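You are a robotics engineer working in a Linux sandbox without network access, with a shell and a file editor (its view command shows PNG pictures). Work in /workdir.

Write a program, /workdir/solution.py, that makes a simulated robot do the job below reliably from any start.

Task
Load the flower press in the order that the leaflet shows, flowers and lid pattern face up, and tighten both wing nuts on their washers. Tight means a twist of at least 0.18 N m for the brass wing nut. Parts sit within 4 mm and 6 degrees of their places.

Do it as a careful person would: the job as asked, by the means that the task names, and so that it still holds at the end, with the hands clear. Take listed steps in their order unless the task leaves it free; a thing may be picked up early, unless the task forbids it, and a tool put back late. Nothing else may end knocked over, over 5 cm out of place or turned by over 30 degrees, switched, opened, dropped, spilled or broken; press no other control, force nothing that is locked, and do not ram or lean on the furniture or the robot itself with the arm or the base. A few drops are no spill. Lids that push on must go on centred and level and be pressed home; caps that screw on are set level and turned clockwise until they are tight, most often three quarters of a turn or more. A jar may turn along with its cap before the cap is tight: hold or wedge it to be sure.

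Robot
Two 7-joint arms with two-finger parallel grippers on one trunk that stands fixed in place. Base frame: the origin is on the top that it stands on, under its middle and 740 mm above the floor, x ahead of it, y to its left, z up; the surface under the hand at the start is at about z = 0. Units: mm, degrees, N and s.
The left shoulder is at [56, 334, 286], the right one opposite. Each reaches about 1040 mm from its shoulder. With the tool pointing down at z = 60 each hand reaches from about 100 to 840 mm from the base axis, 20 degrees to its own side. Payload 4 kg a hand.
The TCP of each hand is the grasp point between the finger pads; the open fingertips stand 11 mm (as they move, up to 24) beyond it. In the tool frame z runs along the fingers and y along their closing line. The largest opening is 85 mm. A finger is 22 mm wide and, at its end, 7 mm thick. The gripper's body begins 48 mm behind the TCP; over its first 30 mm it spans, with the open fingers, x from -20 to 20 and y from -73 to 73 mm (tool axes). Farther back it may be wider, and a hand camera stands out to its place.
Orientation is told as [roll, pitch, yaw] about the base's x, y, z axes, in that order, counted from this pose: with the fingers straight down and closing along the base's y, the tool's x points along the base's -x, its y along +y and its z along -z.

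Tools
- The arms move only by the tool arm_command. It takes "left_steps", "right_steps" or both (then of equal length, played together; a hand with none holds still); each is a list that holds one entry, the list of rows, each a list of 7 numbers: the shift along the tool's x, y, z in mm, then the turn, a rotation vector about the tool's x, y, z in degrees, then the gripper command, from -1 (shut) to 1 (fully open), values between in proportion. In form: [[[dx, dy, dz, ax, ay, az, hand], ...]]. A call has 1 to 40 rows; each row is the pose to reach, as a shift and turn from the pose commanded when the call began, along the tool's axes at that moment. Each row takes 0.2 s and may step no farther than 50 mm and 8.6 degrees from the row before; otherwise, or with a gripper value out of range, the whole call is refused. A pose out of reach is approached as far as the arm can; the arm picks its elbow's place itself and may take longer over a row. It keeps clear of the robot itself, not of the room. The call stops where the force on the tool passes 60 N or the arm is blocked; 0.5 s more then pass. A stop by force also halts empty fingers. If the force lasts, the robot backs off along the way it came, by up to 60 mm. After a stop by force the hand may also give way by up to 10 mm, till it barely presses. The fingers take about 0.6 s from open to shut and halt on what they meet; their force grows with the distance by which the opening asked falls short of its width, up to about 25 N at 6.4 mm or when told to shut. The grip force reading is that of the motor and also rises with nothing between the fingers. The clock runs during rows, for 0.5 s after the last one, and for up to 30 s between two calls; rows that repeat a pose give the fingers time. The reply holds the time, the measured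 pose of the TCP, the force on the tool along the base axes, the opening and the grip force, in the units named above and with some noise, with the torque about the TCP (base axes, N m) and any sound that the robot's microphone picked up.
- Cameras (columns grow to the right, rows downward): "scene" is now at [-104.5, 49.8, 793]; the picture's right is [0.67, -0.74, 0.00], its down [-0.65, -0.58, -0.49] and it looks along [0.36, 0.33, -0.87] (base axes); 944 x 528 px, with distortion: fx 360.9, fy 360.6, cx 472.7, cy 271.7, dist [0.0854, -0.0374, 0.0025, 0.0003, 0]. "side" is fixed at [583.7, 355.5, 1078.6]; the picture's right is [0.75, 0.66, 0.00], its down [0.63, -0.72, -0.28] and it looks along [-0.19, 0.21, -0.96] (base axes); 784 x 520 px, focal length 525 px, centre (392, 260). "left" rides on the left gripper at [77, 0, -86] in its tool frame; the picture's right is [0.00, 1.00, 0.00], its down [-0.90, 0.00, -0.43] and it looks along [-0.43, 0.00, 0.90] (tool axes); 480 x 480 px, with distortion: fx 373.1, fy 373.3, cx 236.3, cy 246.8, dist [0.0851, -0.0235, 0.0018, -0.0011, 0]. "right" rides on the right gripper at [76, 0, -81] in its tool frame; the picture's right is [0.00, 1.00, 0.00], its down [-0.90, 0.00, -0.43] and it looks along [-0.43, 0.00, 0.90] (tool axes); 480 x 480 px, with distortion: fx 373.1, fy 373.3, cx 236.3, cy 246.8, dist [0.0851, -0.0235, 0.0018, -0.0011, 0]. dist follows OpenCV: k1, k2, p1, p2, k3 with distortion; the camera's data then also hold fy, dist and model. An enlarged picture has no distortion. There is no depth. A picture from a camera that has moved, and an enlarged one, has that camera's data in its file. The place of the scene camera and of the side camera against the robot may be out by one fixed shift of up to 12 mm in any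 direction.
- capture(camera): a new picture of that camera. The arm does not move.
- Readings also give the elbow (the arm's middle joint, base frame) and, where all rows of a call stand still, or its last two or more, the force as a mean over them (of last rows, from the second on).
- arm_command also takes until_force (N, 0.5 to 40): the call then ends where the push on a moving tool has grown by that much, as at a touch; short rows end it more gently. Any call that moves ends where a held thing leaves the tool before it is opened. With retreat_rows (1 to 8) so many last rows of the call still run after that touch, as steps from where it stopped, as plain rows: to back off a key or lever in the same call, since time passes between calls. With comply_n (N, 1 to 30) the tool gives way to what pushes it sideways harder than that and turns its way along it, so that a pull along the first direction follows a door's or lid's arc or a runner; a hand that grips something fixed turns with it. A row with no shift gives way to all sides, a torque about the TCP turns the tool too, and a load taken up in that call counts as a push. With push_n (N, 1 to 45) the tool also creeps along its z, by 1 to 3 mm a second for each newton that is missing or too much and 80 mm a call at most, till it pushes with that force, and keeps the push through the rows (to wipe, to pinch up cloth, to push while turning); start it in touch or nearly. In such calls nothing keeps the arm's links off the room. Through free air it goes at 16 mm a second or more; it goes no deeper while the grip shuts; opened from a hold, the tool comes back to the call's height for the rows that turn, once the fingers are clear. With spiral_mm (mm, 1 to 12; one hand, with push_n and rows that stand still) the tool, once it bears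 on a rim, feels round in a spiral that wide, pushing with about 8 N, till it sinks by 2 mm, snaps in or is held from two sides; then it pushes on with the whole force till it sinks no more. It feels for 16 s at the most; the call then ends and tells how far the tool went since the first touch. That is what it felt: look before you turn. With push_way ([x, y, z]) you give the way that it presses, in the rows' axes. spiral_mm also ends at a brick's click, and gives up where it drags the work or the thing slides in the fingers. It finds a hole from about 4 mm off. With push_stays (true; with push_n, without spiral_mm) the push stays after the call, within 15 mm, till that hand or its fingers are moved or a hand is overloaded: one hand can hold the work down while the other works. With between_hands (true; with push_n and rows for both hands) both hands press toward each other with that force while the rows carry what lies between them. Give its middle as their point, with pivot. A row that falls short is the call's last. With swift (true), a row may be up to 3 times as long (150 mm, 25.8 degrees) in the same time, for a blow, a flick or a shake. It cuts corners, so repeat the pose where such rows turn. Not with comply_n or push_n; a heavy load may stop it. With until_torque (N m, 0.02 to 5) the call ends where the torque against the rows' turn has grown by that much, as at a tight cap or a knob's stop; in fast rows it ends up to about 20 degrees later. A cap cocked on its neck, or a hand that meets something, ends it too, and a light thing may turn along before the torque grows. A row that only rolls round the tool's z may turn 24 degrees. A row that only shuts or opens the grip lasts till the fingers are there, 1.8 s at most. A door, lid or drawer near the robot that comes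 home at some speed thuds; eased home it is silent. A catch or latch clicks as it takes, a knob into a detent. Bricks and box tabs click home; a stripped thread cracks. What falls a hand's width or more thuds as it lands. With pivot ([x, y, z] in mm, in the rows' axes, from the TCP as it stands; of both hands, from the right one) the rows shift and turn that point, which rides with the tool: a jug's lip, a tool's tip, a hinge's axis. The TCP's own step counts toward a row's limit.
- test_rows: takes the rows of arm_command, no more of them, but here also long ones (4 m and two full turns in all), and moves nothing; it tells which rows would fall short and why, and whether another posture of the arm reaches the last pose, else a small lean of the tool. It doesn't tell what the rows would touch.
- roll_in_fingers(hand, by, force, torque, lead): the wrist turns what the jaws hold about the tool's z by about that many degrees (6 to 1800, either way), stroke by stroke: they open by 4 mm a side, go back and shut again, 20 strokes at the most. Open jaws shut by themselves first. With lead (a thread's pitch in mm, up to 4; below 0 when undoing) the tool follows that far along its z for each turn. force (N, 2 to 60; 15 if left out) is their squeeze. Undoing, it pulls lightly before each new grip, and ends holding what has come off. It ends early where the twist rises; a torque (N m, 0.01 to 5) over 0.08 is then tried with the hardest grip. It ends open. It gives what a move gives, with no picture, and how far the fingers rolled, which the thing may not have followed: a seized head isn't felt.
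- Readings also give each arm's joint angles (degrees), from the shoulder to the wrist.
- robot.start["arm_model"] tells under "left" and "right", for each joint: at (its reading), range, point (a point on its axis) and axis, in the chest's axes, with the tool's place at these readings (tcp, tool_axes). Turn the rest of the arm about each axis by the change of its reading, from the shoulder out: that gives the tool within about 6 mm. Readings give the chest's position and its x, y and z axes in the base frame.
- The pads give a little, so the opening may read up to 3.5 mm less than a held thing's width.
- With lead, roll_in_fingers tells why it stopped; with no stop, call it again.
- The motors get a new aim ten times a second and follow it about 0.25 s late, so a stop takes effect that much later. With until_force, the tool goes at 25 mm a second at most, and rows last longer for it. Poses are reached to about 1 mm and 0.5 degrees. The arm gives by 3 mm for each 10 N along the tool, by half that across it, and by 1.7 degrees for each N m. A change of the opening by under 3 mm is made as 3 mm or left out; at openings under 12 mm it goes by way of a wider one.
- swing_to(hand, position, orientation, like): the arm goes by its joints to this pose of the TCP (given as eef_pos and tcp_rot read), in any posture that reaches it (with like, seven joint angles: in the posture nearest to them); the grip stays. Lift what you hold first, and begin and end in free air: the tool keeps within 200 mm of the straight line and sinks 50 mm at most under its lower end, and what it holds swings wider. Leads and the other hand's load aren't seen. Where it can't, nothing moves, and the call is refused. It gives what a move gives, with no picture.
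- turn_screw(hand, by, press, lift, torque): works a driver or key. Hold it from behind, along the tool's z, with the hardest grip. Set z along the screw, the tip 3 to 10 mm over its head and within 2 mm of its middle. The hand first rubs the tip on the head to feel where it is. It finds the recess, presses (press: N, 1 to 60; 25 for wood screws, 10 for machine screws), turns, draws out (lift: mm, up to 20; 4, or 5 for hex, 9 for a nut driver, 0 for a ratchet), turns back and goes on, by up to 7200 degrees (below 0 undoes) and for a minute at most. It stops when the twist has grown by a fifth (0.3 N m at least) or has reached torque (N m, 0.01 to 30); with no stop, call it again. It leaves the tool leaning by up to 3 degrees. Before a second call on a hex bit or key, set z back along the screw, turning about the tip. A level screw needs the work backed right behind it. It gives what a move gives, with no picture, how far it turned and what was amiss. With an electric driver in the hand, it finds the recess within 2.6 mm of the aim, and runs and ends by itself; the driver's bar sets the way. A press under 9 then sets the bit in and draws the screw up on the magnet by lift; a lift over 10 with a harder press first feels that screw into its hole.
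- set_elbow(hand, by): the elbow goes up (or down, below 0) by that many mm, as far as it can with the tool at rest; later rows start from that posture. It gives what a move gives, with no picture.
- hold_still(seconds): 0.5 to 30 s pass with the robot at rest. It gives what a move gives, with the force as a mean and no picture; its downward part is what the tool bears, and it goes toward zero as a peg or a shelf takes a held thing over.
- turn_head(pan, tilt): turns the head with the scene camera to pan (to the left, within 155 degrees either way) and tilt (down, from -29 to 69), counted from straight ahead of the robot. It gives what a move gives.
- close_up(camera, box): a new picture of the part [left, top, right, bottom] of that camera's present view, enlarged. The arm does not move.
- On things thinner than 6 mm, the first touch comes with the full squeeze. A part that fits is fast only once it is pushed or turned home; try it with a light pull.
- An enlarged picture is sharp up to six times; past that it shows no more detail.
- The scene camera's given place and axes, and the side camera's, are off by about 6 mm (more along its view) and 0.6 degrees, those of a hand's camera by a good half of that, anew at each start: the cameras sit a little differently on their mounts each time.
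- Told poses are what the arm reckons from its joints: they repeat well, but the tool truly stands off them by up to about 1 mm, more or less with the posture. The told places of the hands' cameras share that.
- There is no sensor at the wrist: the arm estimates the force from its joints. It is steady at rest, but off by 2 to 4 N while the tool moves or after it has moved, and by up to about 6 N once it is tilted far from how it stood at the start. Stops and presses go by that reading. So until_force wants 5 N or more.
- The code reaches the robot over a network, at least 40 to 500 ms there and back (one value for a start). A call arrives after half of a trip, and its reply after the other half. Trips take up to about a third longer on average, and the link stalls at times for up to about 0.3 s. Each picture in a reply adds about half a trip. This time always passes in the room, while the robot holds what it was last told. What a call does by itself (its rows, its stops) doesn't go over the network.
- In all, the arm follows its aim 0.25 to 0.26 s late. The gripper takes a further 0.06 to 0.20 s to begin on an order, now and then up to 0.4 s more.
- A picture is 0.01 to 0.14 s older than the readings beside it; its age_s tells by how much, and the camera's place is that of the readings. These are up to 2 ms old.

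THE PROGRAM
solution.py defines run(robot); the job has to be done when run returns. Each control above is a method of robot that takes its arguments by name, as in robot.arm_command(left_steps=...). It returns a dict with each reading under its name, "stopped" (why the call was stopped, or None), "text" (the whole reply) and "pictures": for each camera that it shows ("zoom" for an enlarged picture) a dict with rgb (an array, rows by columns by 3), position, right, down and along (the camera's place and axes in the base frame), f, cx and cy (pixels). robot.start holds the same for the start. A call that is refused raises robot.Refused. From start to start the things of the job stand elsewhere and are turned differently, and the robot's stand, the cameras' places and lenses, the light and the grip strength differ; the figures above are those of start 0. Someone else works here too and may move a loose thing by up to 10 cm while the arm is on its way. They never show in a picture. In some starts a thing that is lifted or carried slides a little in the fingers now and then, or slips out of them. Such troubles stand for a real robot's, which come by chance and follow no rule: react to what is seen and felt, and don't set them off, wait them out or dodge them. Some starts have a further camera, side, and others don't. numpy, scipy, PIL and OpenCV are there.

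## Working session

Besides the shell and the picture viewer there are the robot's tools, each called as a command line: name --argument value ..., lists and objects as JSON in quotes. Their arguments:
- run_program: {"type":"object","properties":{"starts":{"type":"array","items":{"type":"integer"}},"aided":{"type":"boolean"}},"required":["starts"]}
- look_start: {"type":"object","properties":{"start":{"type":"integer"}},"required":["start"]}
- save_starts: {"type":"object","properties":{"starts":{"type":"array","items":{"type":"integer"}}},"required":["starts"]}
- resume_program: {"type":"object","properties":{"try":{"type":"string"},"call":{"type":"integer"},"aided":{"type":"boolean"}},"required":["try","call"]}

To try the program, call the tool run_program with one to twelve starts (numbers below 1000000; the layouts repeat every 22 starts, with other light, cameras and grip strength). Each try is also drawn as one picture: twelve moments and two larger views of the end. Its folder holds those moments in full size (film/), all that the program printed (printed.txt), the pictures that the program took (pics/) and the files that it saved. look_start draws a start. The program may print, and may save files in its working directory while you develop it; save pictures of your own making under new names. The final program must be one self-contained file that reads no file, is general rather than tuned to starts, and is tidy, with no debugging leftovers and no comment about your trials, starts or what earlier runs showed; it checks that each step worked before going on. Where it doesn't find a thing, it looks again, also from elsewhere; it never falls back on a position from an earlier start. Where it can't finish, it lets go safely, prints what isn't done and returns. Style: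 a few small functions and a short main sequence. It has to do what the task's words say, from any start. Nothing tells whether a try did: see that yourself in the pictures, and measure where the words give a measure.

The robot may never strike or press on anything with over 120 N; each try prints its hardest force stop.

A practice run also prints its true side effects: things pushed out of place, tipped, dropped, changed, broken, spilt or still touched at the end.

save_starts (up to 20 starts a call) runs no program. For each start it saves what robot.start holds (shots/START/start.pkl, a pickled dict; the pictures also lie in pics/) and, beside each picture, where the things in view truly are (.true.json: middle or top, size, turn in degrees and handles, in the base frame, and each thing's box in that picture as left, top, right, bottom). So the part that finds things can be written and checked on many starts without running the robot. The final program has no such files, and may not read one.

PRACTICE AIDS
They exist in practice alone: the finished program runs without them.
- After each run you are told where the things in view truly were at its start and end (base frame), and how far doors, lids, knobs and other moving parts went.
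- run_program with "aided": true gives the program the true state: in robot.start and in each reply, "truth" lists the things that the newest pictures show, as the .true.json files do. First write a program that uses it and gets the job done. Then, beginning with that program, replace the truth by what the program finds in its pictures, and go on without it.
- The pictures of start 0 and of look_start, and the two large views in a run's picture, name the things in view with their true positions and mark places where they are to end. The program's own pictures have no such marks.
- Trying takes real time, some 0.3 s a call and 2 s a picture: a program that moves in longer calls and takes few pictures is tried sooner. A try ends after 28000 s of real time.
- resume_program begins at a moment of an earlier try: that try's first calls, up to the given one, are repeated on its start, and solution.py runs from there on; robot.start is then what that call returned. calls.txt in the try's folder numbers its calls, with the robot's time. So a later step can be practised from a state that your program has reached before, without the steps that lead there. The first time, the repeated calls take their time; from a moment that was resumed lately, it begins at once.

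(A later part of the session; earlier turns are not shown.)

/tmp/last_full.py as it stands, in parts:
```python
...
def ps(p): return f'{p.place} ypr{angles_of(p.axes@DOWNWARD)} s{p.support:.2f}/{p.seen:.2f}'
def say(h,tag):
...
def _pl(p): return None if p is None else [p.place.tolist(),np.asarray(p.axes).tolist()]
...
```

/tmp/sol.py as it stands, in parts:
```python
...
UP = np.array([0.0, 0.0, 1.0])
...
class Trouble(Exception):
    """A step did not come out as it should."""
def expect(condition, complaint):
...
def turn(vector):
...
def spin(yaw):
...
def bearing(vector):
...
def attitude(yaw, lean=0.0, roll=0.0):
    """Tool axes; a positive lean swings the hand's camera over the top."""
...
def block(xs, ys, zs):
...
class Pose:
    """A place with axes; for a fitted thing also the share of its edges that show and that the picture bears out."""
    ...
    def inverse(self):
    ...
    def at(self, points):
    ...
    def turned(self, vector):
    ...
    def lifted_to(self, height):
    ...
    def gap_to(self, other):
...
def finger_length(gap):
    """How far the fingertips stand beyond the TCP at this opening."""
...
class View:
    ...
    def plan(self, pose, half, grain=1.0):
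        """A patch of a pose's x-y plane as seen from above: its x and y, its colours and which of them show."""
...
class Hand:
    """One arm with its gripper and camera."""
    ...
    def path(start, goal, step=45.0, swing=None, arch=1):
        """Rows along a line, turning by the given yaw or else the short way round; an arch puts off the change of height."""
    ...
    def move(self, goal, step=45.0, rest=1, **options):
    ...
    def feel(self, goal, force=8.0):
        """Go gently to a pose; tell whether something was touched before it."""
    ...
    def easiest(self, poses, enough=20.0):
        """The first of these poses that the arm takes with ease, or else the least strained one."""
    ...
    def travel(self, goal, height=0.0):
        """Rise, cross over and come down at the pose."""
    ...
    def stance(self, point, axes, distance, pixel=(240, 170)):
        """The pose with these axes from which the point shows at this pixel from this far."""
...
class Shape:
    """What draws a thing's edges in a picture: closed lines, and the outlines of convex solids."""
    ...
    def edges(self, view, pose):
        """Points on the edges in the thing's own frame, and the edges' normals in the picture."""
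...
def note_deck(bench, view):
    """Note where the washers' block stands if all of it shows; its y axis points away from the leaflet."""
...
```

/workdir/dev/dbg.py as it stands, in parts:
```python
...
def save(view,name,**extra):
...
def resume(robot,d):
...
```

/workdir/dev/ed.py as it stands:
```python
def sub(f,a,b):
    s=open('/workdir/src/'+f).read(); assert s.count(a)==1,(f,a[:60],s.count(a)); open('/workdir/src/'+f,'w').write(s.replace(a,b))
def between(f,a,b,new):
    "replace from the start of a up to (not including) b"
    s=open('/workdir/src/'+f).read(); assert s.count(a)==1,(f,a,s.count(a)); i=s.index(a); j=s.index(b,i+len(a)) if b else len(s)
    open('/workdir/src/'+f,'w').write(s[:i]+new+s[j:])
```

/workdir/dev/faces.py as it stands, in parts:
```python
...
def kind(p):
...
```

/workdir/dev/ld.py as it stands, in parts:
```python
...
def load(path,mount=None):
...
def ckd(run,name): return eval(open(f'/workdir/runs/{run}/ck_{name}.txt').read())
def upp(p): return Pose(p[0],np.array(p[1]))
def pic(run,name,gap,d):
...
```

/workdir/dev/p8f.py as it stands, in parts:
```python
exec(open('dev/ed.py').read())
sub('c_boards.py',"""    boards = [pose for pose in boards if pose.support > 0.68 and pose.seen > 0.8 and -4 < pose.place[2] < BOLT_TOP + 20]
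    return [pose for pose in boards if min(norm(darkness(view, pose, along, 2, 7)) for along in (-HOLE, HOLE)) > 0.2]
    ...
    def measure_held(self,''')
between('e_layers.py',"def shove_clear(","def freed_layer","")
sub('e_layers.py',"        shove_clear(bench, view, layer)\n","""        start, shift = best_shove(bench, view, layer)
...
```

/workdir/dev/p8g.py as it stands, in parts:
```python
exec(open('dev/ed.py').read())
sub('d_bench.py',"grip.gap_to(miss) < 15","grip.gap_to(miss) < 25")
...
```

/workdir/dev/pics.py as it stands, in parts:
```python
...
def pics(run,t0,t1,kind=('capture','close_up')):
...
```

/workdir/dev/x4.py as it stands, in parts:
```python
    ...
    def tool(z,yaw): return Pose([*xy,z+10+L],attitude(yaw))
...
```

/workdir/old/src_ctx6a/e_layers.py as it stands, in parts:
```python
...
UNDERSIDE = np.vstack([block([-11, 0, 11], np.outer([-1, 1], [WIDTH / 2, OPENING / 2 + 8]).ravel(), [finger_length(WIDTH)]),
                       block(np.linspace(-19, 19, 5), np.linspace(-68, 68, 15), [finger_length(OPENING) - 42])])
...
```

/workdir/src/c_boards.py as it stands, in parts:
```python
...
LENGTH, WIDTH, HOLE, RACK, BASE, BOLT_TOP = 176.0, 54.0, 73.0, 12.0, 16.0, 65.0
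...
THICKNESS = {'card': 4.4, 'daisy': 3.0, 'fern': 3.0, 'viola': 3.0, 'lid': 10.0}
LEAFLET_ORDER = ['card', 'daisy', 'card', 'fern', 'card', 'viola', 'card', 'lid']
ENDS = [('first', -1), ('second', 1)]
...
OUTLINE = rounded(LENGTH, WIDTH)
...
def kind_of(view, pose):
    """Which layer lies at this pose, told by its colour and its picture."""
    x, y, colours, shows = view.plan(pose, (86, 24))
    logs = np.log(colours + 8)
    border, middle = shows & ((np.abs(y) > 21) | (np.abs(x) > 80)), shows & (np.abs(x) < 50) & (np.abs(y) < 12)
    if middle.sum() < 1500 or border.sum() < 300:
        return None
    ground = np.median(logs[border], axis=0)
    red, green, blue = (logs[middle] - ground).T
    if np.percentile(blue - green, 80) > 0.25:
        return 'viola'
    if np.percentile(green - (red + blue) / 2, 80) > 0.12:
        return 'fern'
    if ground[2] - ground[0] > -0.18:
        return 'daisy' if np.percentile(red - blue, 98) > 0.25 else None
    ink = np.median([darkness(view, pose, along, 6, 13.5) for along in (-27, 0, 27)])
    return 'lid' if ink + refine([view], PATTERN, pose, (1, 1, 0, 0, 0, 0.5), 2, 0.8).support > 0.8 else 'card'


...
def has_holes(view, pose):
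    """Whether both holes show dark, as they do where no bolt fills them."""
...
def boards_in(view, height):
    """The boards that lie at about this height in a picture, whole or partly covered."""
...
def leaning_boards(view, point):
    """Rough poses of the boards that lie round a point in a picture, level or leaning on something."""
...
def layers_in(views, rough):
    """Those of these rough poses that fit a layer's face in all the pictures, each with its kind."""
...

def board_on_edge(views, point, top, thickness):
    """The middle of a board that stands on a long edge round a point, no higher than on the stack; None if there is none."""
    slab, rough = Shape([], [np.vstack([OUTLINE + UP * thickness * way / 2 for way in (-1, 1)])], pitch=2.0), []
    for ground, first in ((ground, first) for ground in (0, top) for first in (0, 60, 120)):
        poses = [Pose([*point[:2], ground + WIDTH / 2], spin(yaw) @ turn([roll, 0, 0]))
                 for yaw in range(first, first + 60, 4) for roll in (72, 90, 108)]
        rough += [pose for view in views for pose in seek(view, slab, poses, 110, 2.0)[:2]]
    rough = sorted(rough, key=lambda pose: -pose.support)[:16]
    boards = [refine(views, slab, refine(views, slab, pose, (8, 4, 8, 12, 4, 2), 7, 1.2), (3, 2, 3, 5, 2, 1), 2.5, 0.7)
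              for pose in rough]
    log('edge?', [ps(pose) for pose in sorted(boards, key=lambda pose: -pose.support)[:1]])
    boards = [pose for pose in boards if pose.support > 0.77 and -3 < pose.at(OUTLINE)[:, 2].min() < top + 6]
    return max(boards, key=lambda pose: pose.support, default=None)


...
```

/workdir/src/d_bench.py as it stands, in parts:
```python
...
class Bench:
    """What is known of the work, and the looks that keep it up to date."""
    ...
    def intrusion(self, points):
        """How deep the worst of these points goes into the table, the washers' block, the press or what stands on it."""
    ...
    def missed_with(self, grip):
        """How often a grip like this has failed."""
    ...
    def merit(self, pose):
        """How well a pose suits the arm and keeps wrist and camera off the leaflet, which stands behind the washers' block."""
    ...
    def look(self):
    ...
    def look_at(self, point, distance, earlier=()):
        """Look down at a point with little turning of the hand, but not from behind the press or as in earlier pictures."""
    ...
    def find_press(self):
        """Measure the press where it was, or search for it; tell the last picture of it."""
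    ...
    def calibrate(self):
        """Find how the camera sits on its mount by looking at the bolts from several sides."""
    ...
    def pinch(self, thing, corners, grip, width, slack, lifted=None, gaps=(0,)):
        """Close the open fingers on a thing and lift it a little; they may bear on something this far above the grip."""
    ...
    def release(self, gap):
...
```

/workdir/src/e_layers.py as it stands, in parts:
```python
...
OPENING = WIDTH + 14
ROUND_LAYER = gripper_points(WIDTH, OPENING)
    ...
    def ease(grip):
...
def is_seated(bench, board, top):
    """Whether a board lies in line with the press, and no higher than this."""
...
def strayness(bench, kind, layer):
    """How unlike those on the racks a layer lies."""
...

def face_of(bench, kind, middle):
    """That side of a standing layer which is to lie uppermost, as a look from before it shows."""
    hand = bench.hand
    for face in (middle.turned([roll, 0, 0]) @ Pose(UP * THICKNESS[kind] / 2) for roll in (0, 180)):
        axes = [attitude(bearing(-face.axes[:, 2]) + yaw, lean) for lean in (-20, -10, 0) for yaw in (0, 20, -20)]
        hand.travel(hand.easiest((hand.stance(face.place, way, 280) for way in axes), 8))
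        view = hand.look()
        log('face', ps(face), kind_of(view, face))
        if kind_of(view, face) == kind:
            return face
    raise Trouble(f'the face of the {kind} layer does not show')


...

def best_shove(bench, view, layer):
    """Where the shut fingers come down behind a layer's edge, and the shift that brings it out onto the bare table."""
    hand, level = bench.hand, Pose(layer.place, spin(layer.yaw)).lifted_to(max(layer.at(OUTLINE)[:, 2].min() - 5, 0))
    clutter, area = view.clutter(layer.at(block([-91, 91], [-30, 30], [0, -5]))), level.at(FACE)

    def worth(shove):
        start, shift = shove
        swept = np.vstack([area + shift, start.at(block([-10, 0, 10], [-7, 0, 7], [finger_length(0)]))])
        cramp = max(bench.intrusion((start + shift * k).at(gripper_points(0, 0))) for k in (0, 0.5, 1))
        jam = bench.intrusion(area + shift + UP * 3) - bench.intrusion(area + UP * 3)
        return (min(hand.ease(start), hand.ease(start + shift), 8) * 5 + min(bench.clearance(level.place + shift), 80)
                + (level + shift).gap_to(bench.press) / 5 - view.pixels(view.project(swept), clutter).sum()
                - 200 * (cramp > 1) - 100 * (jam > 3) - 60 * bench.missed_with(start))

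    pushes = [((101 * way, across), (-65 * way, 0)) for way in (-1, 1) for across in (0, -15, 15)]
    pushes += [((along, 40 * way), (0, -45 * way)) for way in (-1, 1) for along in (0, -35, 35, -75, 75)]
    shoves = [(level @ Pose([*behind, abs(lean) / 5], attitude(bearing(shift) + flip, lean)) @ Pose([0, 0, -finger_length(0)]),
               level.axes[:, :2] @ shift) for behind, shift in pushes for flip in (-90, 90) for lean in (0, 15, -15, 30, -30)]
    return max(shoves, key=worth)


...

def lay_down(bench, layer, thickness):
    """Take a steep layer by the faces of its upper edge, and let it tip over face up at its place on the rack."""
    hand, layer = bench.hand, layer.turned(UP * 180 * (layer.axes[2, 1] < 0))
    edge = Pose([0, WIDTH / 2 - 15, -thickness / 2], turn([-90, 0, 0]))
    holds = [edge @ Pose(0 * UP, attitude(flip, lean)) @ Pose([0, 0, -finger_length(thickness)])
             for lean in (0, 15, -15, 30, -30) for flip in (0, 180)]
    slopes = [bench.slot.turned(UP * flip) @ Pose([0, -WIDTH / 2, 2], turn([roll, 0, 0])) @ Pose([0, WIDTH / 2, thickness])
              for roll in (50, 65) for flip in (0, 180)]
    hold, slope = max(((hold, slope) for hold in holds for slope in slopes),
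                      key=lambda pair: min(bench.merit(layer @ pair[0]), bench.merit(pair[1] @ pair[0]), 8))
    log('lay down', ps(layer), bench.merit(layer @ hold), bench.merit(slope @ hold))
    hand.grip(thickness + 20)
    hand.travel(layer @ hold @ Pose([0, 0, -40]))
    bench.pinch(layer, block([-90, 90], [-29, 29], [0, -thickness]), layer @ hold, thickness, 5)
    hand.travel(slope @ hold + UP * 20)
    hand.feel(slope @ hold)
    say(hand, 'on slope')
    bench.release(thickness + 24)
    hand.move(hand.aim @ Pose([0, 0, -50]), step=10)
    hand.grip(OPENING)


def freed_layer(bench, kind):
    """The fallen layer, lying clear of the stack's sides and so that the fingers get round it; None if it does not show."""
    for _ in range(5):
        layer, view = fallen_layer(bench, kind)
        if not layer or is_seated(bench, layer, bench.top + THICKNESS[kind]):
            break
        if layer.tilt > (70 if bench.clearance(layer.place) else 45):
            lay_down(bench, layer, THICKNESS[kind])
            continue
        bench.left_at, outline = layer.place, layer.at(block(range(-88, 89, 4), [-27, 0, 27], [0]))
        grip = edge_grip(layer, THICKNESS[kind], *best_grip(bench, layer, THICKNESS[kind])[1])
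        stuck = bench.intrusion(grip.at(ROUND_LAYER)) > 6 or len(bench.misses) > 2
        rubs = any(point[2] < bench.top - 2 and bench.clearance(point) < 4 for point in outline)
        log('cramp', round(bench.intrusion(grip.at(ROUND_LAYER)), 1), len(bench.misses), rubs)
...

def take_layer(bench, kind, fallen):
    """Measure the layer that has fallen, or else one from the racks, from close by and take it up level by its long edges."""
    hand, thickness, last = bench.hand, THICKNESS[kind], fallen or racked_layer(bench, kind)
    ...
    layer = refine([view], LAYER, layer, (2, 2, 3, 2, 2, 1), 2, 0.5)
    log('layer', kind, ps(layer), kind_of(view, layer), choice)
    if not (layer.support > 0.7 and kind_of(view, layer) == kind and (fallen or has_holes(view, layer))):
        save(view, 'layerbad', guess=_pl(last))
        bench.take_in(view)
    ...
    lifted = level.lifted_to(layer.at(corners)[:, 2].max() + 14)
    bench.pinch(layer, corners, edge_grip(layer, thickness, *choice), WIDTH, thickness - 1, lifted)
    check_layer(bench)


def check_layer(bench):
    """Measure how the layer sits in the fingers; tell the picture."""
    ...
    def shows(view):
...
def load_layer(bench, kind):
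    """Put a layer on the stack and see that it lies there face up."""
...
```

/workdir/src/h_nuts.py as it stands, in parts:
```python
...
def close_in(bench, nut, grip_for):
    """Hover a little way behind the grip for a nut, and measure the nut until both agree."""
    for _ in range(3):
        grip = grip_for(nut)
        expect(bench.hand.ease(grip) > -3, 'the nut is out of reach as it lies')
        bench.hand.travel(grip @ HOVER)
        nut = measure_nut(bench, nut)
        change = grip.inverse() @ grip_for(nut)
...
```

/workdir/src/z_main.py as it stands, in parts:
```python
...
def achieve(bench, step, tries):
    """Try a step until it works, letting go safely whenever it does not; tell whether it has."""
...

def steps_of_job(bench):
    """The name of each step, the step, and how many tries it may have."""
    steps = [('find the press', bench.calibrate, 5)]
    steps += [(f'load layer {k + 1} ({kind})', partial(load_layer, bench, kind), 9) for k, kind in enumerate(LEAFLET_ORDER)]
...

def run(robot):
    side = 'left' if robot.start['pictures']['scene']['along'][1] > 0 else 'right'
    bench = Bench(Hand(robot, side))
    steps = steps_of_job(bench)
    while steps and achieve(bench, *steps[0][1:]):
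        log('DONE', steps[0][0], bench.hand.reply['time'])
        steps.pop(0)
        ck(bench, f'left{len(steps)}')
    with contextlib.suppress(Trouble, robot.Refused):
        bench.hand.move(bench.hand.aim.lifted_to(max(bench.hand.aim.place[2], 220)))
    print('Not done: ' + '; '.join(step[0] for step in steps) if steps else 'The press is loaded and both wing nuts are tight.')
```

View /workdir/view/a.png

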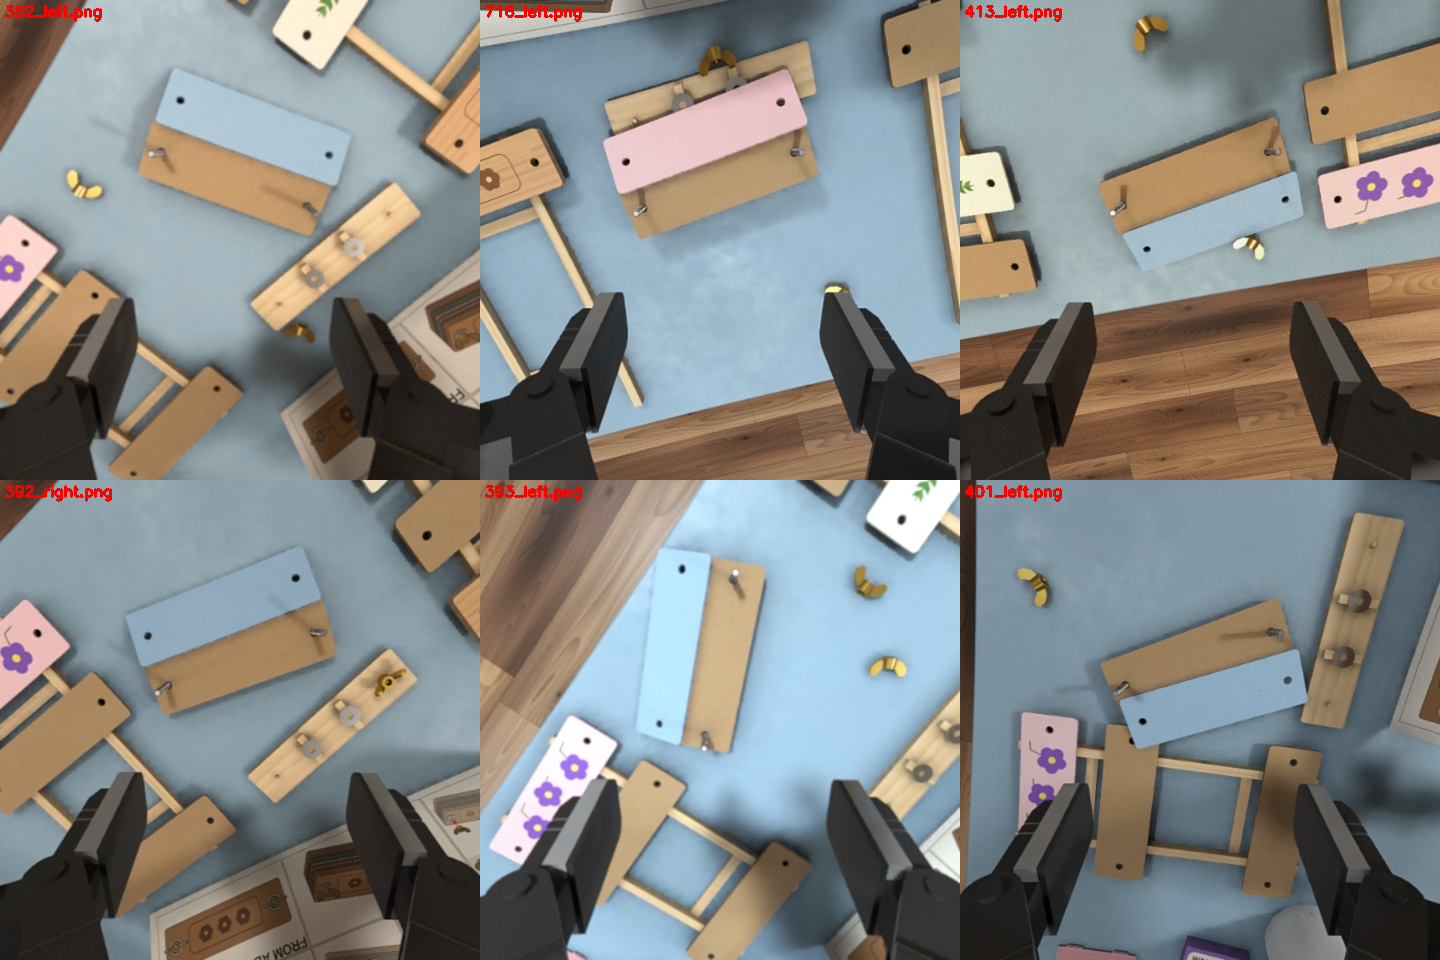

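```bash
cd /workdir; sed -n 1,75p src/f_small.py; cat src/g_washers.py; ls shots | head -30 | tr '\n' ' '; python - <<'E'
import json,glob
f=sorted(glob.glob('/workdir/shots/0/**/*.true.json',recursive=True)); print(f)
print(str(json.load(open(f[0])))[:500])
E
```

```text
# Seeing the washers and the wing nuts

WASHER_WIDTH, WASHER_THICKNESS = 20.0, 2.0
RIM = ring(WASHER_WIDTH / 2, UP * WASHER_THICKNESS, 48)
WASHER_CORNERS = np.vstack([RIM, RIM * [1, 1, 0]])
WASHER = Shape([RIM, ring(3.4, UP * WASHER_THICKNESS)], [WASHER_CORNERS], pitch=0.5)
DECK_TOP = Shape([rounded(DECK_LENGTH, DECK_WIDTH)], pitch=2.0)

SPAN, HUB_HEIGHT, LEAD_IN, PITCH = 34.0, 10.0, 4.0, 1.0
WING = np.array([(x, y, z) for x, z in ((4.8, 1.7), (12, 4.5), (16.5, 10), (17, 14.9), (15, 18), (11, 18), (4.8, 9))
                 for y in (-1.7, 1.7)])
HUB = np.vstack([ring(6.95, count=36), ring(6, UP * HUB_HEIGHT, 36)])
NUT = Shape([ring(6, UP * HUB_HEIGHT), ring(3.25, UP * HUB_HEIGHT)], [HUB, WING, WING * [-1, 1, 1]], pitch=0.5)
NUT_CORNERS = np.vstack(NUT.solids)
NUT_MIDDLE = UP * 9
HOVER = Pose([0, 0, -56])
CRAMPED = -20.0


def washer_spots(view):
    """Places where the picture shows a ring of a washer's size, taken to lie as high as the washers' ribs."""
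    spots = seek(view, WASHER, [Pose(view.middle(RIB))], 330, 1.0)
    return [spot.place for spot in spots if spot.support > 0.35][:6]


def washer_in(view, point, radius=8.0):
    """The steel washer that lies level or tipped near this point of a surface; its pose is that of its underside."""
    level = locate(view, WASHER, [Pose(point)], radius, 0.4, (2, 2, 0, 0, 0, 0))
    if level.support:
        level = refine([view], WASHER, level, (1, 1, 0, 0, 0, 0), 0.4, 0.2)
    if level.support > 0.75:
        return level
    poses = [Pose(view.slid(point, point[2] + tilt / 6), turn(spin(yaw) @ [tilt, 0, 0]))
             for yaw in range(0, 360, 45) for tilt in (22, 40)]
    tipped = locate(view, WASHER, poses, radius, 0.4, (2, 2, 0, 12, 12, 0))
    tipped = refine([view], WASHER, tipped, (1, 1, 0, 12, 12, 0), 0.8, 0.2) if tipped.support else tipped
    return tipped if tipped.support > level.support + 0.08 else level


def brass_spots(view):
    """The middles of nut-sized patches of brass colour, the largest first, taken to lie on the table."""
    centre = view.middle(7)
    x, y, colours, shows = view.plan(Pose(centre), [min(norm(centre - view.eye), 400)] * 2)
    red, green, blue = np.moveaxis(np.log(colours + 6), -1, 0)
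    brass = shows & (green - blue > 0.5) & (green - blue > 1.2 * (red - green))
    labels, _ = ndimage.label(ndimage.binary_dilation(brass, iterations=4))
    sizes = np.bincount(labels[brass], minlength=1)
    return [centre + [x[labels == k].mean(), y[labels == k].mean(), 0] for k in np.argsort(-sizes) if 12 < sizes[k] < 900][:8]


def nut_in(view, point, radius=14.0, known=None):
    """The wing nut near this point, lying or standing either way up; its pose is that of its seating face."""
    rough = [known] if known else []
    for tilt, count in ((95, 2), (117, 1), (0, 1), (180, 1)):
        poses = [Pose(point, spin(yaw) @ turn([tilt, 0, 0])) @ Pose(-NUT_MIDDLE)
                 for yaw in np.arange(30) * (12 if tilt % 180 else 6)]
        found = seek(view, NUT, poses, radius + 9 * (tilt > 0), 0.5)[:count]
        rough += found + [pose.turned([-18, 0, 0]) for pose in found[:1] if tilt == 95]
    fits = [refine([view], NUT, pose, (4, 4, 4, 6, 6, 6), 2.5, 0.4) for pose in rough]
    fits = [refine([view], NUT, pose, (4, 4, 4, 6, 6, 6), 1.0, 0.25) for pose in fits + rough if pose.support > 0.4]
    fits = [pose for pose in fits if abs(pose.at(NUT_MIDDLE)[2] - point[2]) < 18]
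    return max(fits + [Pose(point)], key=lambda pose: pose.support * min(pose.seen + 0.4, 1))


def note_deck(bench, view):
    """Note where the washers' block stands if all of it shows; its y axis points away from the leaflet."""
    for rough in find_rectangles(view, DECK, DECK_LENGTH, DECK_WIDTH)[:4]:
        deck = refine([view], DECK_TOP, rough, (4, 4, 0, 0, 0, 3), 5, 0.8)
        if deck.support > 0.93 and deck.seen > 0.9:
            bench.deck = deck.turned(UP * 180 * (deck.inverse().at(bench.press.place)[1] < 0))
            log('deck', ps(deck))




# Fitting the washers

def rim_grip(washer, yaw, lean):
    """A grip on a washer's rim: upright and well under it, or leaning, so that the fingertips' corners get down to it."""
    corner = [-1.5, 0, -1.8 - 2.2 * (washer.tilt > 10)] if lean else [11, 0, -4]
    return Pose(washer.place, spin(yaw)) @ Pose(corner, attitude(0, lean)) @ Pose([11, 0, -finger_length(WASHER_WIDTH)])


def best_rim_grip(bench, washer, nuts):
    """The worth, yaw and lean of the plainest grip: upright only across the rib under a washer, and along a level diameter."""
    def worth(yaw, lean):
        grip = rim_grip(washer, yaw, lean)
        points = grip.at(gripper_points(WASHER_WIDTH, WASHER_WIDTH + 12))
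        crowding = sum(max(21 - norm(points - nut, axis=1).min(), 0) for nut in nuts)
        return grip_worth(bench, grip, WASHER_WIDTH, washer.at(UP * 2), 2) - 5 * crowding - lean / 2

    tipped = washer.tilt > 10
    yaws = bearing(washer.axes[:, 2]) + np.array([0, 180]) if tipped else bench.deck.yaw + np.arange(0, 360, 15)
    choices = [(yaw, lean) for yaw in yaws for lean in (32, 46, 61)]
    choices += [(bench.deck.yaw + across, 0) for across in (90, 270) if not tipped and abs(washer.place[2] - RIB) < 1]
    return max((worth(*choice), *choice) for choice in choices)


def take_washer(bench, end):
    """Find a washer, measure it from close by and take it by its rim."""
    bench.hand.grip(WASHER_WIDTH + 12)
    washer, view = find_part(bench, end, washer_spots, washer_in, UP * 0, 22)
    nuts = brass_spots(view)
    if best_rim_grip(bench, washer, nuts)[0] < CRAMPED:
        bench.make_room(washer.at(RIM))
    for _ in range(2):
        _, yaw, lean = best_rim_grip(bench, washer, nuts)
        bench.hand.travel(rim_grip(washer, yaw, lean) @ HOVER)
        close = close_look(bench, washer.place, 22)
        washer = washer_in(close, resting_place(bench, close, washer.place), 10)
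        log('washer', ps(washer), 'grip', round(_), round(wrap(yaw - bench.deck.yaw)), lean, 'on deck', bench.deck.inverse().at(washer.place))
        expect(washer.support > 0.7, 'the washer is not where it was')
        if np.allclose(best_rim_grip(bench, washer, nuts)[1:], (yaw, lean), atol=8):
            break
    bench.pinch(washer, WASHER_CORNERS, rim_grip(washer, yaw, lean), WASHER_WIDTH, 3.5, gaps=(22, 19, 16) if lean else (0,))


def fit_washer(bench, end):
    """Put a washer on a bolt and see that it lies flat on the lid."""
    if bench.left_at is None or not washer_is_on(bench, end):
        take_washer(bench, end)
        check_part(bench, WASHER)
        put_on_bolt(bench, end, WASHER, BOLT_TOP - bench.top - 5)
        expect(washer_is_on(bench, end), 'the washer does not lie round the bolt')


def washer_is_on(bench, end):
    """Whether a washer lies flat on the lid round this bolt."""
    view = bench.find_press()
    seat = bench.bolt(end, bench.top)
    washer = washer_in(bench.hand.enlarge(view, seat.place, 18), seat.place, 4)
    log('WASHER ON?', washer.place - seat.place, round(washer.support, 2))
    return washer.support > 0.6 and washer.tilt < 10 and norm(washer.place - seat.place) < 3
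0 1 10 11 12 125 13 14 17 18 19 2 20 21 22 23 24 25 26 27 28 29 3 30 31 32 33 34 35 36 ['/workdir/shots/0/pics/000_left.true.json', '/workdir/shots/0/pics/000_right.true.json', '/workdir/shots/0/pics/000_scene.true.json', '/workdir/shots/0/pics/000_side.true.json']
{'time_s': 0.0, 'things': [{'name': 'flower press base', 'centre': [422.0, 599.0, 33.0], 'size': [176.0, 54.0, 65.0], 'yaw': 111.0, 'tilt': 0, 'foot_top_z': [0.0, 65.0], 'box': [124, 292, 254, 373]}, {'name': 'corrugated card layer', 'centre': [643.0, 649.0, 14.0], 'size': [176.0, 54.0, 4.0], 'yaw': -176.0, 'tilt': 0, 'foot_top_z': [12.0, 17.0], 'box': [205, 399, 246, 479]}, {'name': 'blue daisy blotter', 'centre': [179.0, 503.0, 14.0], 'size': [176.0, 54.0, 3.0], 'yaw': 175.0, 'tilt': 0, 'foot_
```

```bash
cd /workdir && sed -n 75,160p src/f_small.py | grep -n -B3 -A12 "note_deck" | head -60; cat > dev/t82.py <<'E'
exec(open('/workdir/dev/ld.py').read())
def things(n):
    out={}
    for f in glob.glob(f'/workdir/shots/{n}/pics/*.true.json'):
        for t in json.load(open(f))['things']: out.setdefault(t['name'],t)
    return out
seen={}
for n in sorted(map(int,os.listdir('/workdir/shots'))):
    if n%22 in seen or not os.path.exists(f'/workdir/shots/{n}/start.pkl'): continue
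    T=things(n)
    if 'flower press base' not in T or 'hardware block' not in T: continue
    seen[n%22]=1
    class R: start=pickle.load(open(f'/workdir/shots/{n}/start.pkl','rb'))
    side='left' if R.start['pictures']['scene']['along'][1]>0 else 'right'
    b=Bench(Hand(R,side)); p=T['flower press base']; b.press=Pose([*p['centre'][:2],0],spin(p['yaw'])); b.top=20.4
    k=T['hardware block']; deck=Pose([*k['centre'][:2],8],spin(k['yaw'])); b.deck=deck.turned(UP*180*(deck.inverse().at(b.press.place)[1]<0))
    yaws=[c+d for c in (90,270) for d in (0,20,-20,40,-40)]
    def hold(a): return Pose([68,0,-12],attitude(0,a))@Pose([0,0,-finger_length(WIDTH)])
    def m(p): return min(b.merit(p),b.hand.ease(p.lifted_to(max(260,p.place[2]))))
    line=f'{n:3d} {side[0]} yaw {p["yaw"]:5.0f} |'
    for a in (45,52,60):
        pick=max((m(b.press@Pose(UP*23,spin(y))@hold(a)),y) for y in yaws); line+=f' a{a}: {pick[0]:4.0f}@{pick[1]:3d}'
        for i in (72,60):
            put=max((m(b.press@Pose(0*UP,spin(y))@Pose([88,0,8],turn([0,i-180,0]))@Pose([88,0,0])@hold(a)),y) for y in yaws); line+=f' i{i} {put[0]:4.0f}'
        line+=' |'
    print(line)
E
python dev/t82.py
```

```text
14-        return part_in(bench.hand.enlarge(view, place, half), place)
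15-
16-    def found(view):
17:        note_deck(bench, view)
18-        part = Pose(UP)
19-        for spot in sorted(spots_in(view), key=bench.clearance):
20-            if part.support < 0.7 and bench.bolt(-end).gap_to(Pose(view.slid(spot, bench.top + middle[2]))) > 15:
21-                part = max(part, part_at(view, spot), key=lambda pose: pose.support)
22-        if part.support < 0.55:
23-            return None
24-        view = bench.look_at(part.at(middle), 450, [view])
25:        note_deck(bench, view)
26-        again = part_at(view, part.at(middle))
27-        return (again, view) if again.support > 0.72 and again.gap_to(part) < 11 and again.place[2] < BOLT_TOP + 15 else None
28-
29-    return bench.survey(found, bench.press.place if bench.left_at is None else np.append(bench.left_at[:2], 10))
30-
31-
32-def close_look(bench, point, half):
33-    """An enlarged picture round a point, less what the press hides of it."""
34-    close = bench.hand.enlarge(bench.hand.look(), point, half)
35-    if 0 < bench.clearance(point) < 45:
36-        along = np.clip(bench.press.inverse().at(point)[0] + np.array([-45, 45]), -89, 89)
37-        close.hide(bench.press.at(block(along, [-28, 28], [BASE, bench.top + 1])))
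  4 l yaw   177 | a45:   12@310 i72   12 i60   12 | a52:   12@290 i72   12 i60   12 | a60:   12@290 i72   12 i60   12 |
 10 l yaw   169 | a45:   12@310 i72   12 i60   12 | a52:   12@310 i72   12 i60   12 | a60:   12@310 i72   12 i60   12 |
 12 l yaw   -82 | a45:   12@230 i72   12 i60   12 | a52:   12@230 i72   12 i60   12 | a60:   11@230 i72   12 i60   12 |
 17 l yaw  -158 | a45:   12@290 i72   12 i60   12 | a52:   12@290 i72   12 i60   12 | a60:   12@270 i72   12 i60   12 |
 18 l yaw   180 | a45:   12@310 i72   12 i60   12 | a52:   12@310 i72   12 i60   12 | a60:   12@290 i72   12 i60   12 |
 20 l yaw   -60 | a45:  -11@130 i72   -6 i60  -20 | a52:  -21@230 i72   -0 i60  -15 | a60:  -17@230 i72    6 i60   -8 |
 27 l yaw  -180 | a45:   12@310 i72   12 i60   12 | a52:   12@310 i72   12 i60   12 | a60:   12@290 i72   12 i60   12 |
 30 l yaw   174 | a45:   12@310 i72   12 i60   12 | a52:   12@290 i72   12 i60   12 | a60:   11@290 i72   12 i60   12 |
 33 l yaw    86 | a45:   12@ 50 i72   12 i60   12 | a52:   12@ 50 i72   12 i60   12 | a60:   12@ 50 i72   12 i60   12 |
 36 l yaw  -179 | a45:   12@310 i72   12 i60   12 | a52:   12@290 i72   12 i60   12 | a60:   12@290 i72   12 i60   12 |
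```

```bash
cd /workdir && cat > dev/t82.py <<'E'
exec(open('/workdir/dev/ld.py').read())
def bench_of(run):
    d=ckd(run,'left4'); d0=ckd(run,'left13'); h=Hand.__new__(Hand); h.sign=1 if d['side']=='left' else -1; h.shoulder=np.array(d['shoulder']); h.camera=upp(d['camera'])
    b=Bench(h); b.press=upp(d0['bench']['press'][1]); b.deck=upp(d['bench']['deck'][1]); b.top=20.4; return b
if __name__=='__main__':
  for r in sorted(glob.glob('/workdir/runs/04[34]_start*'),key=lambda r:int(r.split('start')[1])%22):
    run=os.path.basename(r)
    if not os.path.exists(r+'/ck_left4.txt'): continue
    b=bench_of(run); yaws=[c+d for c in (90,270) for d in (0,20,-20,40,-40)]
    def hold(a): return Pose([68,0,-12],attitude(0,a))@Pose([0,0,-finger_length(WIDTH)])
    def m(p): return min(b.merit(p),b.hand.ease(p.lifted_to(max(260,p.place[2]))))
    line=f'{int(run.split("start")[1])%22:3d} {b.hand.sign:2d} yaw {b.press.yaw:5.0f} d{b.deck.place[0]>-900} |'
    for a in (38,45,52,60):
        pick=max((m(b.press@Pose(UP*23,spin(y))@hold(a)),y) for y in yaws); line+=f' a{a}: {pick[0]:4.0f}@{pick[1]:3d}'
        for i in (72,60):
            put=max((m(b.press@Pose(0*UP,spin(y))@Pose([88,0,8],turn([0,i-180,0]))@Pose([88,0,0])@hold(a)),y) for y in yaws); line+=f' {put[0]:4.0f}'
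        line+=' |'
    print(line)
E
python dev/t82.py
```

```text
  0  1 yaw   111 dTrue | a38:    9@ 50    9   12 | a45:    8@ 50   10   12 | a52:    3@ 50   12   12 | a60:   -2@ 50   12   12 |
  1  1 yaw    51 dTrue | a38:   12@ 90   12   12 | a45:   12@ 90   12   12 | a52:   12@ 90   12   12 | a60:   12@ 90   12   12 |
  2  1 yaw     1 dTrue | a38:   12@130   12   12 | a45:   12@130   12   12 | a52:   12@130   12   12 | a60:   12@130   12   12 |
  3  1 yaw     5 dTrue | a38:   12@130   12   12 | a45:   12@110   12   12 | a52:   12@110   12   12 | a60:   12@110   12   12 |
  4  1 yaw   177 dTrue | a38:   12@310   12   12 | a45:   12@310   12   12 | a52:   12@290   12   12 | a60:   12@290   12   12 |
  5  1 yaw    -0 dTrue | a38:   12@130   12   12 | a45:   12@130   12   12 | a52:   12@130   12   12 | a60:   12@110   12   12 |
  6  1 yaw    26 dTrue | a38:   12@130   12   12 | a45:   12@110   12   12 | a52:   12@110   12   12 | a60:   12@110   12   12 |
  7  1 yaw   125 dTrue | a38:   -9@230  -15  -30 | a45:  -18@ 50  -10  -25 | a52:  -19@ 50   -4  -20 | a60:  -16@ 50    3  -13 |
  8  1 yaw   174 dTrue | a38:   12@310   12   12 | a45:   12@310   12   12 | a52:   12@290   12   12 | a60:   11@290   12   12 |
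  9 -1 yaw    51 dTrue | a38:   12@ 50   -1   -9 | a45:   12@ 50    7    1 | a52:   11@ 50   11    7 | a60:   11@ 50   11   11 |
  9 -1 yaw    51 dTrue | a38:   12@ 50   -1  -10 | a45:   12@ 50    7    1 | a52:   11@ 50   11    7 | a60:   11@ 50   11   11 |
 10  1 yaw   170 dTrue | a38:   12@310   12   12 | a45:   12@310   12   12 | a52:   12@310   12   12 | a60:   12@310   12   12 |
 11  1 yaw    86 dTrue | a38:   12@ 50   12   12 | a45:   12@ 50   12   12 | a52:   12@ 50   12   12 | a60:   12@ 50   12   12 |
 12  1 yaw    98 dTrue | a38:   12@ 50   12   12 | a45:   12@ 50   12   12 | a52:   12@ 50   12   12 | a60:   11@ 50   12   12 |
 13  1 yaw    44 dTrue | a38:   12@110   12   12 | a45:   12@110   12   12 | a52:   12@ 90   12   12 | a60:   12@ 90   12   12 |
 14  1 yaw     2 dTrue | a38:   12@130   12   12 | a45:   12@110   12   12 | a52:   12@110   12   12 | a60:   12@110   12   12 |
 15 -1 yaw   177 dTrue | a38:   12@250   12   11 | a45:   12@250   12   12 | a52:   12@250   12   12 | a60:    9@250   12   12 |
 16 -1 yaw    80 dTrue | a38:  -12@130  -24  -29 | a45:  -36@310  -13  -56 | a52:  -61@ 50   -5  -38 | a60:  -88@130   -3  -14 |
 17  1 yaw    22 dTrue | a38:   12@110   12   12 | a45:   12@110   12   12 | a52:   12@ 90   12   12 | a60:   12@ 90   12   12 |
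 18  1 yaw    -0 dTrue | a38:   12@130   12   12 | a45:   12@130   12   12 | a52:   12@130   12   12 | a60:   12@110   12   12 |
 19  1 yaw   167 dTrue | a38:   12@310   12   12 | a45:   12@310   12   12 | a52:   12@310   12   12 | a60:   12@310   12   12 |
 20  1 yaw   120 dTrue | a38:   -2@310  -11  -24 | a45:  -11@310   -5  -19 | a52:  -21@310    0  -14 | a60:  -17@ 50    7   -8 |
 21  1 yaw    15 dTrue | a38:   12@130   12   12 | a45:   12@130   12   12 | a52:   12@130   12   12 | a60:   12@130   12   12 |
```

```bash
cd /workdir && cat > dev/t83.py <<'E'
exec(open('/workdir/dev/ld.py').read())
from pics import pics
def log(*a): pass
def job(r):
    run=os.path.basename(r); d=ckd(run,'left14'); t0=d['time']; t1=ckd(run,'left13')['time']
    h=Hand.__new__(Hand); b=Bench(h); b.press=upp(d['bench']['press'][1]); out=[]; hues={}
    for f in pics(run,t0,t1+15,('capture',)):
        j=json.load(open(f[:-4]+'.json'))
        if j['position'][2]<330: continue
        v=pic(run,os.path.basename(f)[:-4],68,d); b.deck=Pose([-999,0,0]); note_deck(b,v); out.append(int(b.deck.place[0]>-900))
        for p in boards_in(v,BASE):
            if p.support>.86 and has_holes(v,p):
                x,y,c,s=v.plan(p,(86,24)); g=np.median(np.log(c+8)[s&((abs(y)>21)|(abs(x)>80))],axis=0); hues.setdefault(kind_of(v,p),[]).append(round(float(g[2]-g[0]),2))
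    return run,out,hues
from multiprocessing import Pool
H={}
with Pool(8) as p:
    for run,out,hues in p.imap(job,sorted(glob.glob('/workdir/runs/04[34]_start*'))):
        print(run[-7:],out,end='; ')
        for k,v in hues.items(): H.setdefault(k,[]).extend(v)
print()
for k,v in H.items(): print(k,len(v),np.percentile(v,[0,5,50,95,100]))
E
OMP_NUM_THREADS=1 python dev/t83.py
```

```text
start22 [1]; start23 [1, 0]; start24 [1, 0]; start25 [1, 0]; start26 [0, 0]; start27 [0, 0, 0, 0]; start28 []; start29 [0, 0, 0, 1, 0, 0, 0, 1, 1, 1, 0, 1, 0, 0]; start30 []; start31 [0, 0]; start32 []; start33 [0]; tart125 [1, 0]; start34 [1, 0]; start35 [1, 0]; start36 []; start39 [1, 0]; start40 [0, 0]; start41 []; start42 [0, 0, 0, 0]; start43 [0, 0]; start51 [1, 0]; start53 []; start60 []; 
lid 6 [-0.62 -0.61 -0.56 -0.49 -0.48]
daisy 19 [0.15 0.16 0.23 0.29 0.33]
card 56 [-0.6  -0.57 -0.51 -0.46 -0.44]
fern 15 [-0.14 -0.14 -0.04 -0.01  0.  ]
viola 14 [-0.24 -0.23 -0.15 -0.06 -0.05]
```

```bash
cd /workdir && cat > /tmp/e2.py <<'E'
exec(open('dev/ed.py').read())
sub('c_boards.py','''LEAFLET_ORDER =''','''UNDERSIDE = {'card': 'card', 'daisy': 'plain', 'fern': 'plain', 'viola': 'plain', 'lid': 'card'}
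LEAFLET_ORDER =''')
sub('c_boards.py','''    if ground[2] - ground[0] > -0.18:
        return 'daisy' if np.percentile(red - blue, 98) > 0.25 else None
''','''    if ground[2] - ground[0] > -0.18:
        return 'daisy' if np.percentile(red - blue, 98) > 0.25 else 'plain'
    if ground[2] - ground[1] > -0.08:
        return 'plain'
''')
between('c_boards.py','def board_on_edge','    for ground, first in','''def board_on_edge(views, point, top, thickness):
    """A side of a board that stands on a long edge round a point, no higher than on the stack; None if there is none."""
    slab, rough = Shape([], [np.vstack([OUTLINE, OUTLINE - UP * thickness])], pitch=2.0), []
''')
between('e_layers.py','def face_of(','def best_shove','''def is_face_down(bench, kind, shown, layer):
    """Whether what shows of a board off the bolts is the underside of a layer of this kind."""
    return kind != shown == UNDERSIDE[kind] and layer.support > 0.75 and layer.gap_to(bench.press) > 12


def fallen_layer(bench, kind):
    """The layer that has left the fingers, as it shows from several sides, with the last picture; None if it does not."""
    spot, views, rough = np.append(bench.left_at[:2], RACK + 8), [], []
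    for _ in range(4):
        views.append(bench.look_at(spot, 380, views))
        rough += leaning_boards(views[-1], spot)
        seen = layers_in(views[-2:], rough * (len(views) > 1))
        boards = [pose for shown, pose in seen if shown == kind and not is_seated(bench, pose, BASE)]
        boards = boards or [pose for shown, pose in seen if is_face_down(bench, kind, shown, pose)]
        save(views[-1], 'fallen', spot=spot, kind=kind, top=bench.top, press=_pl(bench.press), boards=[_pl(b) for b in boards], n=len(views))
        layer = max(boards, default=None,
                    key=lambda pose: strayness(bench, kind, pose) - pose.gap_to(Pose(spot)) / 30 + 30 * pose.support)
        if layer and strayness(bench, kind, layer) > 5:
            break
    else:
        layer = board_on_edge(views, spot, bench.top, THICKNESS[kind]) or layer
    log('fallen', layer and ps(bench.press.inverse() @ layer), layer and round(layer.support, 2), len(boards), len(views))
    return layer, views[-1]


''')
between('e_layers.py','def lay_down(','    edge = Pose(','''def face_of(bench, kind, layer):
    """That side of a steep layer which is to lie uppermost, as a look from before its upper side shows."""
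    hand, sides = bench.hand, [layer, layer @ Pose(-UP * THICKNESS[kind], turn([180, 0, 0]))]
    upper, lower = sorted(sides, key=lambda side: side.tilt)
    ways = [attitude(bearing(-upper.axes[:, 2]) + yaw, lean) for lean in (-20, -10, 0) for yaw in (0, 20, -20)]
    hand.travel(hand.easiest((hand.stance(upper.place, way, 280) for way in ways), 8))
    return lower if kind != kind_of(hand.look(), upper) == UNDERSIDE[kind] else upper


def lay_down(bench, layer, thickness):
    """Take a steep layer by the faces of its upper edge, and let it tip over face up at its place on the rack."""
    hand, layer = bench.hand, layer.turned(UP * 180 * (layer.axes[2, 1] < 0))
''')
sub('e_layers.py','lay_down(bench, layer, THICKNESS[kind])','lay_down(bench, face_of(bench, kind, layer), THICKNESS[kind])')
sub('e_layers.py','''def freed_layer(bench, kind):''','''def turn_over(bench, thickness):
    """Lay the held layer across the stack, take its end with the hand leaning, swing it past upright and let it tip over."""
    def worth(tool):
        cramp = np.clip(bench.intrusion(tool.at(ROUND_LAYER)) - 3.5, 0, 8)
        return min(bench.merit(tool), hand.ease(tool.lifted_to(260))) - 8 * cramp - 30 * bench.missed_with(tool)

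    def best(layers, hold):
        return max(((worth(layer @ hold), layer) for layer in layers), key=lambda pair: pair[0])

    bench.find_press()
    hand, across = bench.hand, [bench.press.turned(UP * (side + yaw)) for yaw in (0, 20, -20, 40, -40) for side in (90, 270)]
    rests = [way @ Pose([22, 0, bench.top + thickness]) for way in across]
    stands = [way @ Pose([LENGTH / 2, 0, 8], turn([0, slope - 180, 0])) @ Pose([LENGTH / 2, 0, 0])
              for slope in (60, 72) for way in across]
    holds = [Pose([64, 0, -1 - thickness / 2], attitude(0, lean)) @ Pose([0, 0, -finger_length(WIDTH)]) for lean in (52, 45, 60)]
    hold = max(holds, key=lambda hold: min(best(rests, hold)[0], best(stands, hold)[0]))
    (first, rest), (second, stand) = best(rests, hold), best(stands, hold)
    log('turn over', ps(bench.press.inverse() @ rest), ps(bench.press.inverse() @ stand), ps(hold), first, second)
    expect(min(first, second) > -20, 'the arm cannot turn the layer over here')
    put = max((rest.turned(UP * flip) @ bench.held.inverse() for flip in (0, 180)), key=worth)
    hand.travel(put + UP * 15)
    hand.feel(put)
    say(hand, 'across')
    bench.release(OPENING)
    hand.travel(rest @ hold @ Pose([0, 0, -40]))
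    bench.pinch(rest, bench.load, rest @ hold, WIDTH, 4)
    hand.travel(stand @ hold + UP * 15, 260)
    hand.feel(stand @ hold)
    say(hand, 'stands')
    bench.release(OPENING)


def freed_layer(bench, kind):''')
sub('e_layers.py','''    """Measure the layer that has fallen, or else one from the racks, from close by and take it up level by its long edges."""''',
'''    """Measure the fallen layer, or else one from the racks, and take it up by its long edges; tell whether it is face up."""''')
sub('e_layers.py','''    log('layer', kind, ps(layer), kind_of(view, layer), choice)
    if not (layer.support > 0.7 and kind_of(view, layer) == kind and (fallen or has_holes(view, layer))):
''','''    shown = kind_of(view, layer)
    log('layer', kind, ps(layer), shown, choice)
    face_up = shown == kind and layer.support > 0.7 and (fallen or has_holes(view, layer))
    if not (face_up or fallen and is_face_down(bench, kind, shown, layer)):
''')
sub('e_layers.py','''thickness - 1, lifted)
    check_layer(bench)
''','''thickness - 1, lifted)
    check_layer(bench)
    return shown == kind
''')
sub('e_layers.py','''        take_layer(bench, kind, fallen)
        thread_layer''','''        if not take_layer(bench, kind, fallen):
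            turn_over(bench, thickness)
            raise Trouble(f'the {kind} layer lay face down')
        thread_layer''')
sub('f_small.py','''    """Note where the washers' block stands if all of it shows; its y axis points away from the leaflet."""''','''    """Note where the washers' block stands, its y axis pointing away from the leaflet; tell whether all of it shows."""''')
sub('f_small.py','''            log('deck', ps(deck))
''','''            log('deck', ps(deck))
            return True
    return False
''')
sub('z_main.py','''def steps_of_job(bench):''','''def get_bearings(bench):
    """Find the press and how the camera sits, and look round for the washers' block."""
    bench.calibrate()
    views = []
    while len(views) < 3 and not (views and note_deck(bench, views[-1])):
        views.append(bench.look_at(bench.press.place, 520, views))


def steps_of_job(bench):''')
sub('z_main.py',"('find the press', bench.calibrate, 5)","('find the press', partial(get_bearings, bench), 5)")
E
python /tmp/e2.py; for s in 0 3 6 9 13 20; do echo $s; ls runs/054_start$s/ck*|tail -1; grep -E "TROUBLE injected" runs/054_start$s/log.txt | tail -1; done; grep -A3 "INJECT" runs/054_start3/log.txt | tail -12 | cut -c1-150
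```

```text
0
runs/054_start0/ck_left14.txt
TROUBLE injected 202.8 None
3
runs/054_start3/ck_left9.txt
TROUBLE injected 1056.7 None
6
runs/054_start6/ck_left14.txt
TROUBLE injected 251.9 None
9
runs/054_start9/ck_left14.txt
TROUBLE injected 247.1 None
13
runs/054_start13/ck_left14.txt
TROUBLE injected 239.8 None
20
runs/054_start20/ck_left14.txt
TROUBLE injected 265.4 None
bolts [432.71 471.89   0.19] ypr[4.54 0.   0.  ] s0.00/0.00 [0.0, 0.0] 146.0
top [466.87 459.27 -47.87] ypr[4.61 0.   0.  ] s0.79/1.00
--
INJECT [ 2.8  -6.12  0.  ] 7.5 -0.4
TROUBLE injected 768.2 None
bolts [432.67 471.99   0.03] ypr[4.52 0.   0.  ] s0.00/0.00 [0.0, 0.0] 146.0
top [433.36 471.56  32.33] ypr[4.64 0.   0.  ] s0.81/1.00
--
INJECT [-1.79 -3.92  0.  ] 7.0 0.6
TROUBLE injected 1056.7 None
bolts [432.75 472.18  -0.  ] ypr[4.46 0.   0.  ] s0.00/0.00 [np.float64(0.85), np.float64(0.94)] 145.9
edge? ['[431.45 404.12  35.14] ypr[  5.91 -12.18  81.23] s0.48/1.00']
```

```bash
cd /workdir && python - <<'E'
exec(open('dev/ed.py').read())
sub('z_main.py','''    while len(views) < 3 and not (views and note_deck(bench, views[-1])):
        views.append(bench.look_at(bench.press.place, 520, views))
''','''    for _ in range(3):
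        views.append(bench.look_at(bench.press.place, 520, views))
        if note_deck(bench, views[-1]):
            break
''')
import numpy as np
def P(x,y,z,yaw): c,s=float(np.cos(np.radians(yaw))),float(np.sin(np.radians(yaw))); return ('P',[[x,y,z],[[c,-s,0],[s,c,0],[0,0,1]]])
T={}
for s,t,ckn,deck,slot,kind in((0,202.8,13,(433,407,-10),(179,503,175),'daisy'),(3,1056.7,9,(420,402,0),(170,660,1),'viola'),(6,251.9,13,(417,372,2),(197,476,4),'daisy'),
   (9,247.1,13,(449.5,-572,-85),(536,-344,89),'daisy'),(13,239.8,13,(441,395,4),(173,513,3),'daisy'),(20,265.4,13,(416,380,1),(202,479,3),'daisy')):
    d=eval(open(f'runs/054_start{s}/ck_left{ckn}.txt').read()); d['aim']=None; d['aim_gap']=76.0; d['kind']=kind
    d['bench']['deck']=P(deck[0],deck[1],8,deck[2]); d['bench']['slot']=P(slot[0],slot[1],12,slot[2])
    calls=[l.split() for l in open(f'runs/054_start{s}/calls.txt') if l[0].isdigit()]
    c=min(calls,key=lambda l:abs(float(l[1])-t)); print(s,c); T[t]=d
open('dev/x18.py','w').write('STATES='+repr(T)+'''
def run(robot):
    d=STATES[min(STATES,key=lambda t:abs(t-robot.start['time']))]
    b=resume(robot,d); first=[1]
    def step():
        if first:
            first.pop(); b.left_at=b.press.place+UP*60; b.hand.move(b.hand.aim.lifted_to(140))
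        load_layer(b,d['kind'])
    log('DONE' if achieve(b,step,5) else 'FAILED',b.hand.reply['time'])
''')
E
python dev/mk.py x18; python dev/final.py /tmp/f.py
```

```text
0 ['125', '202.8', 's', 'arm_command']
3 ['434', '1056.7', 's', 'arm_command']
6 ['136', '251.9', 's', 'arm_command']
9 ['133', '247.1', 's', 'arm_command']
13 ['135', '239.8', 's', 'arm_command']
20 ['143', '265.4', 's', 'arm_command']
undefined set() unused {'__add__', '__matmul__', '__init__'}
unused attrs set()
1696 lines, longest 130 over 130: 0
```

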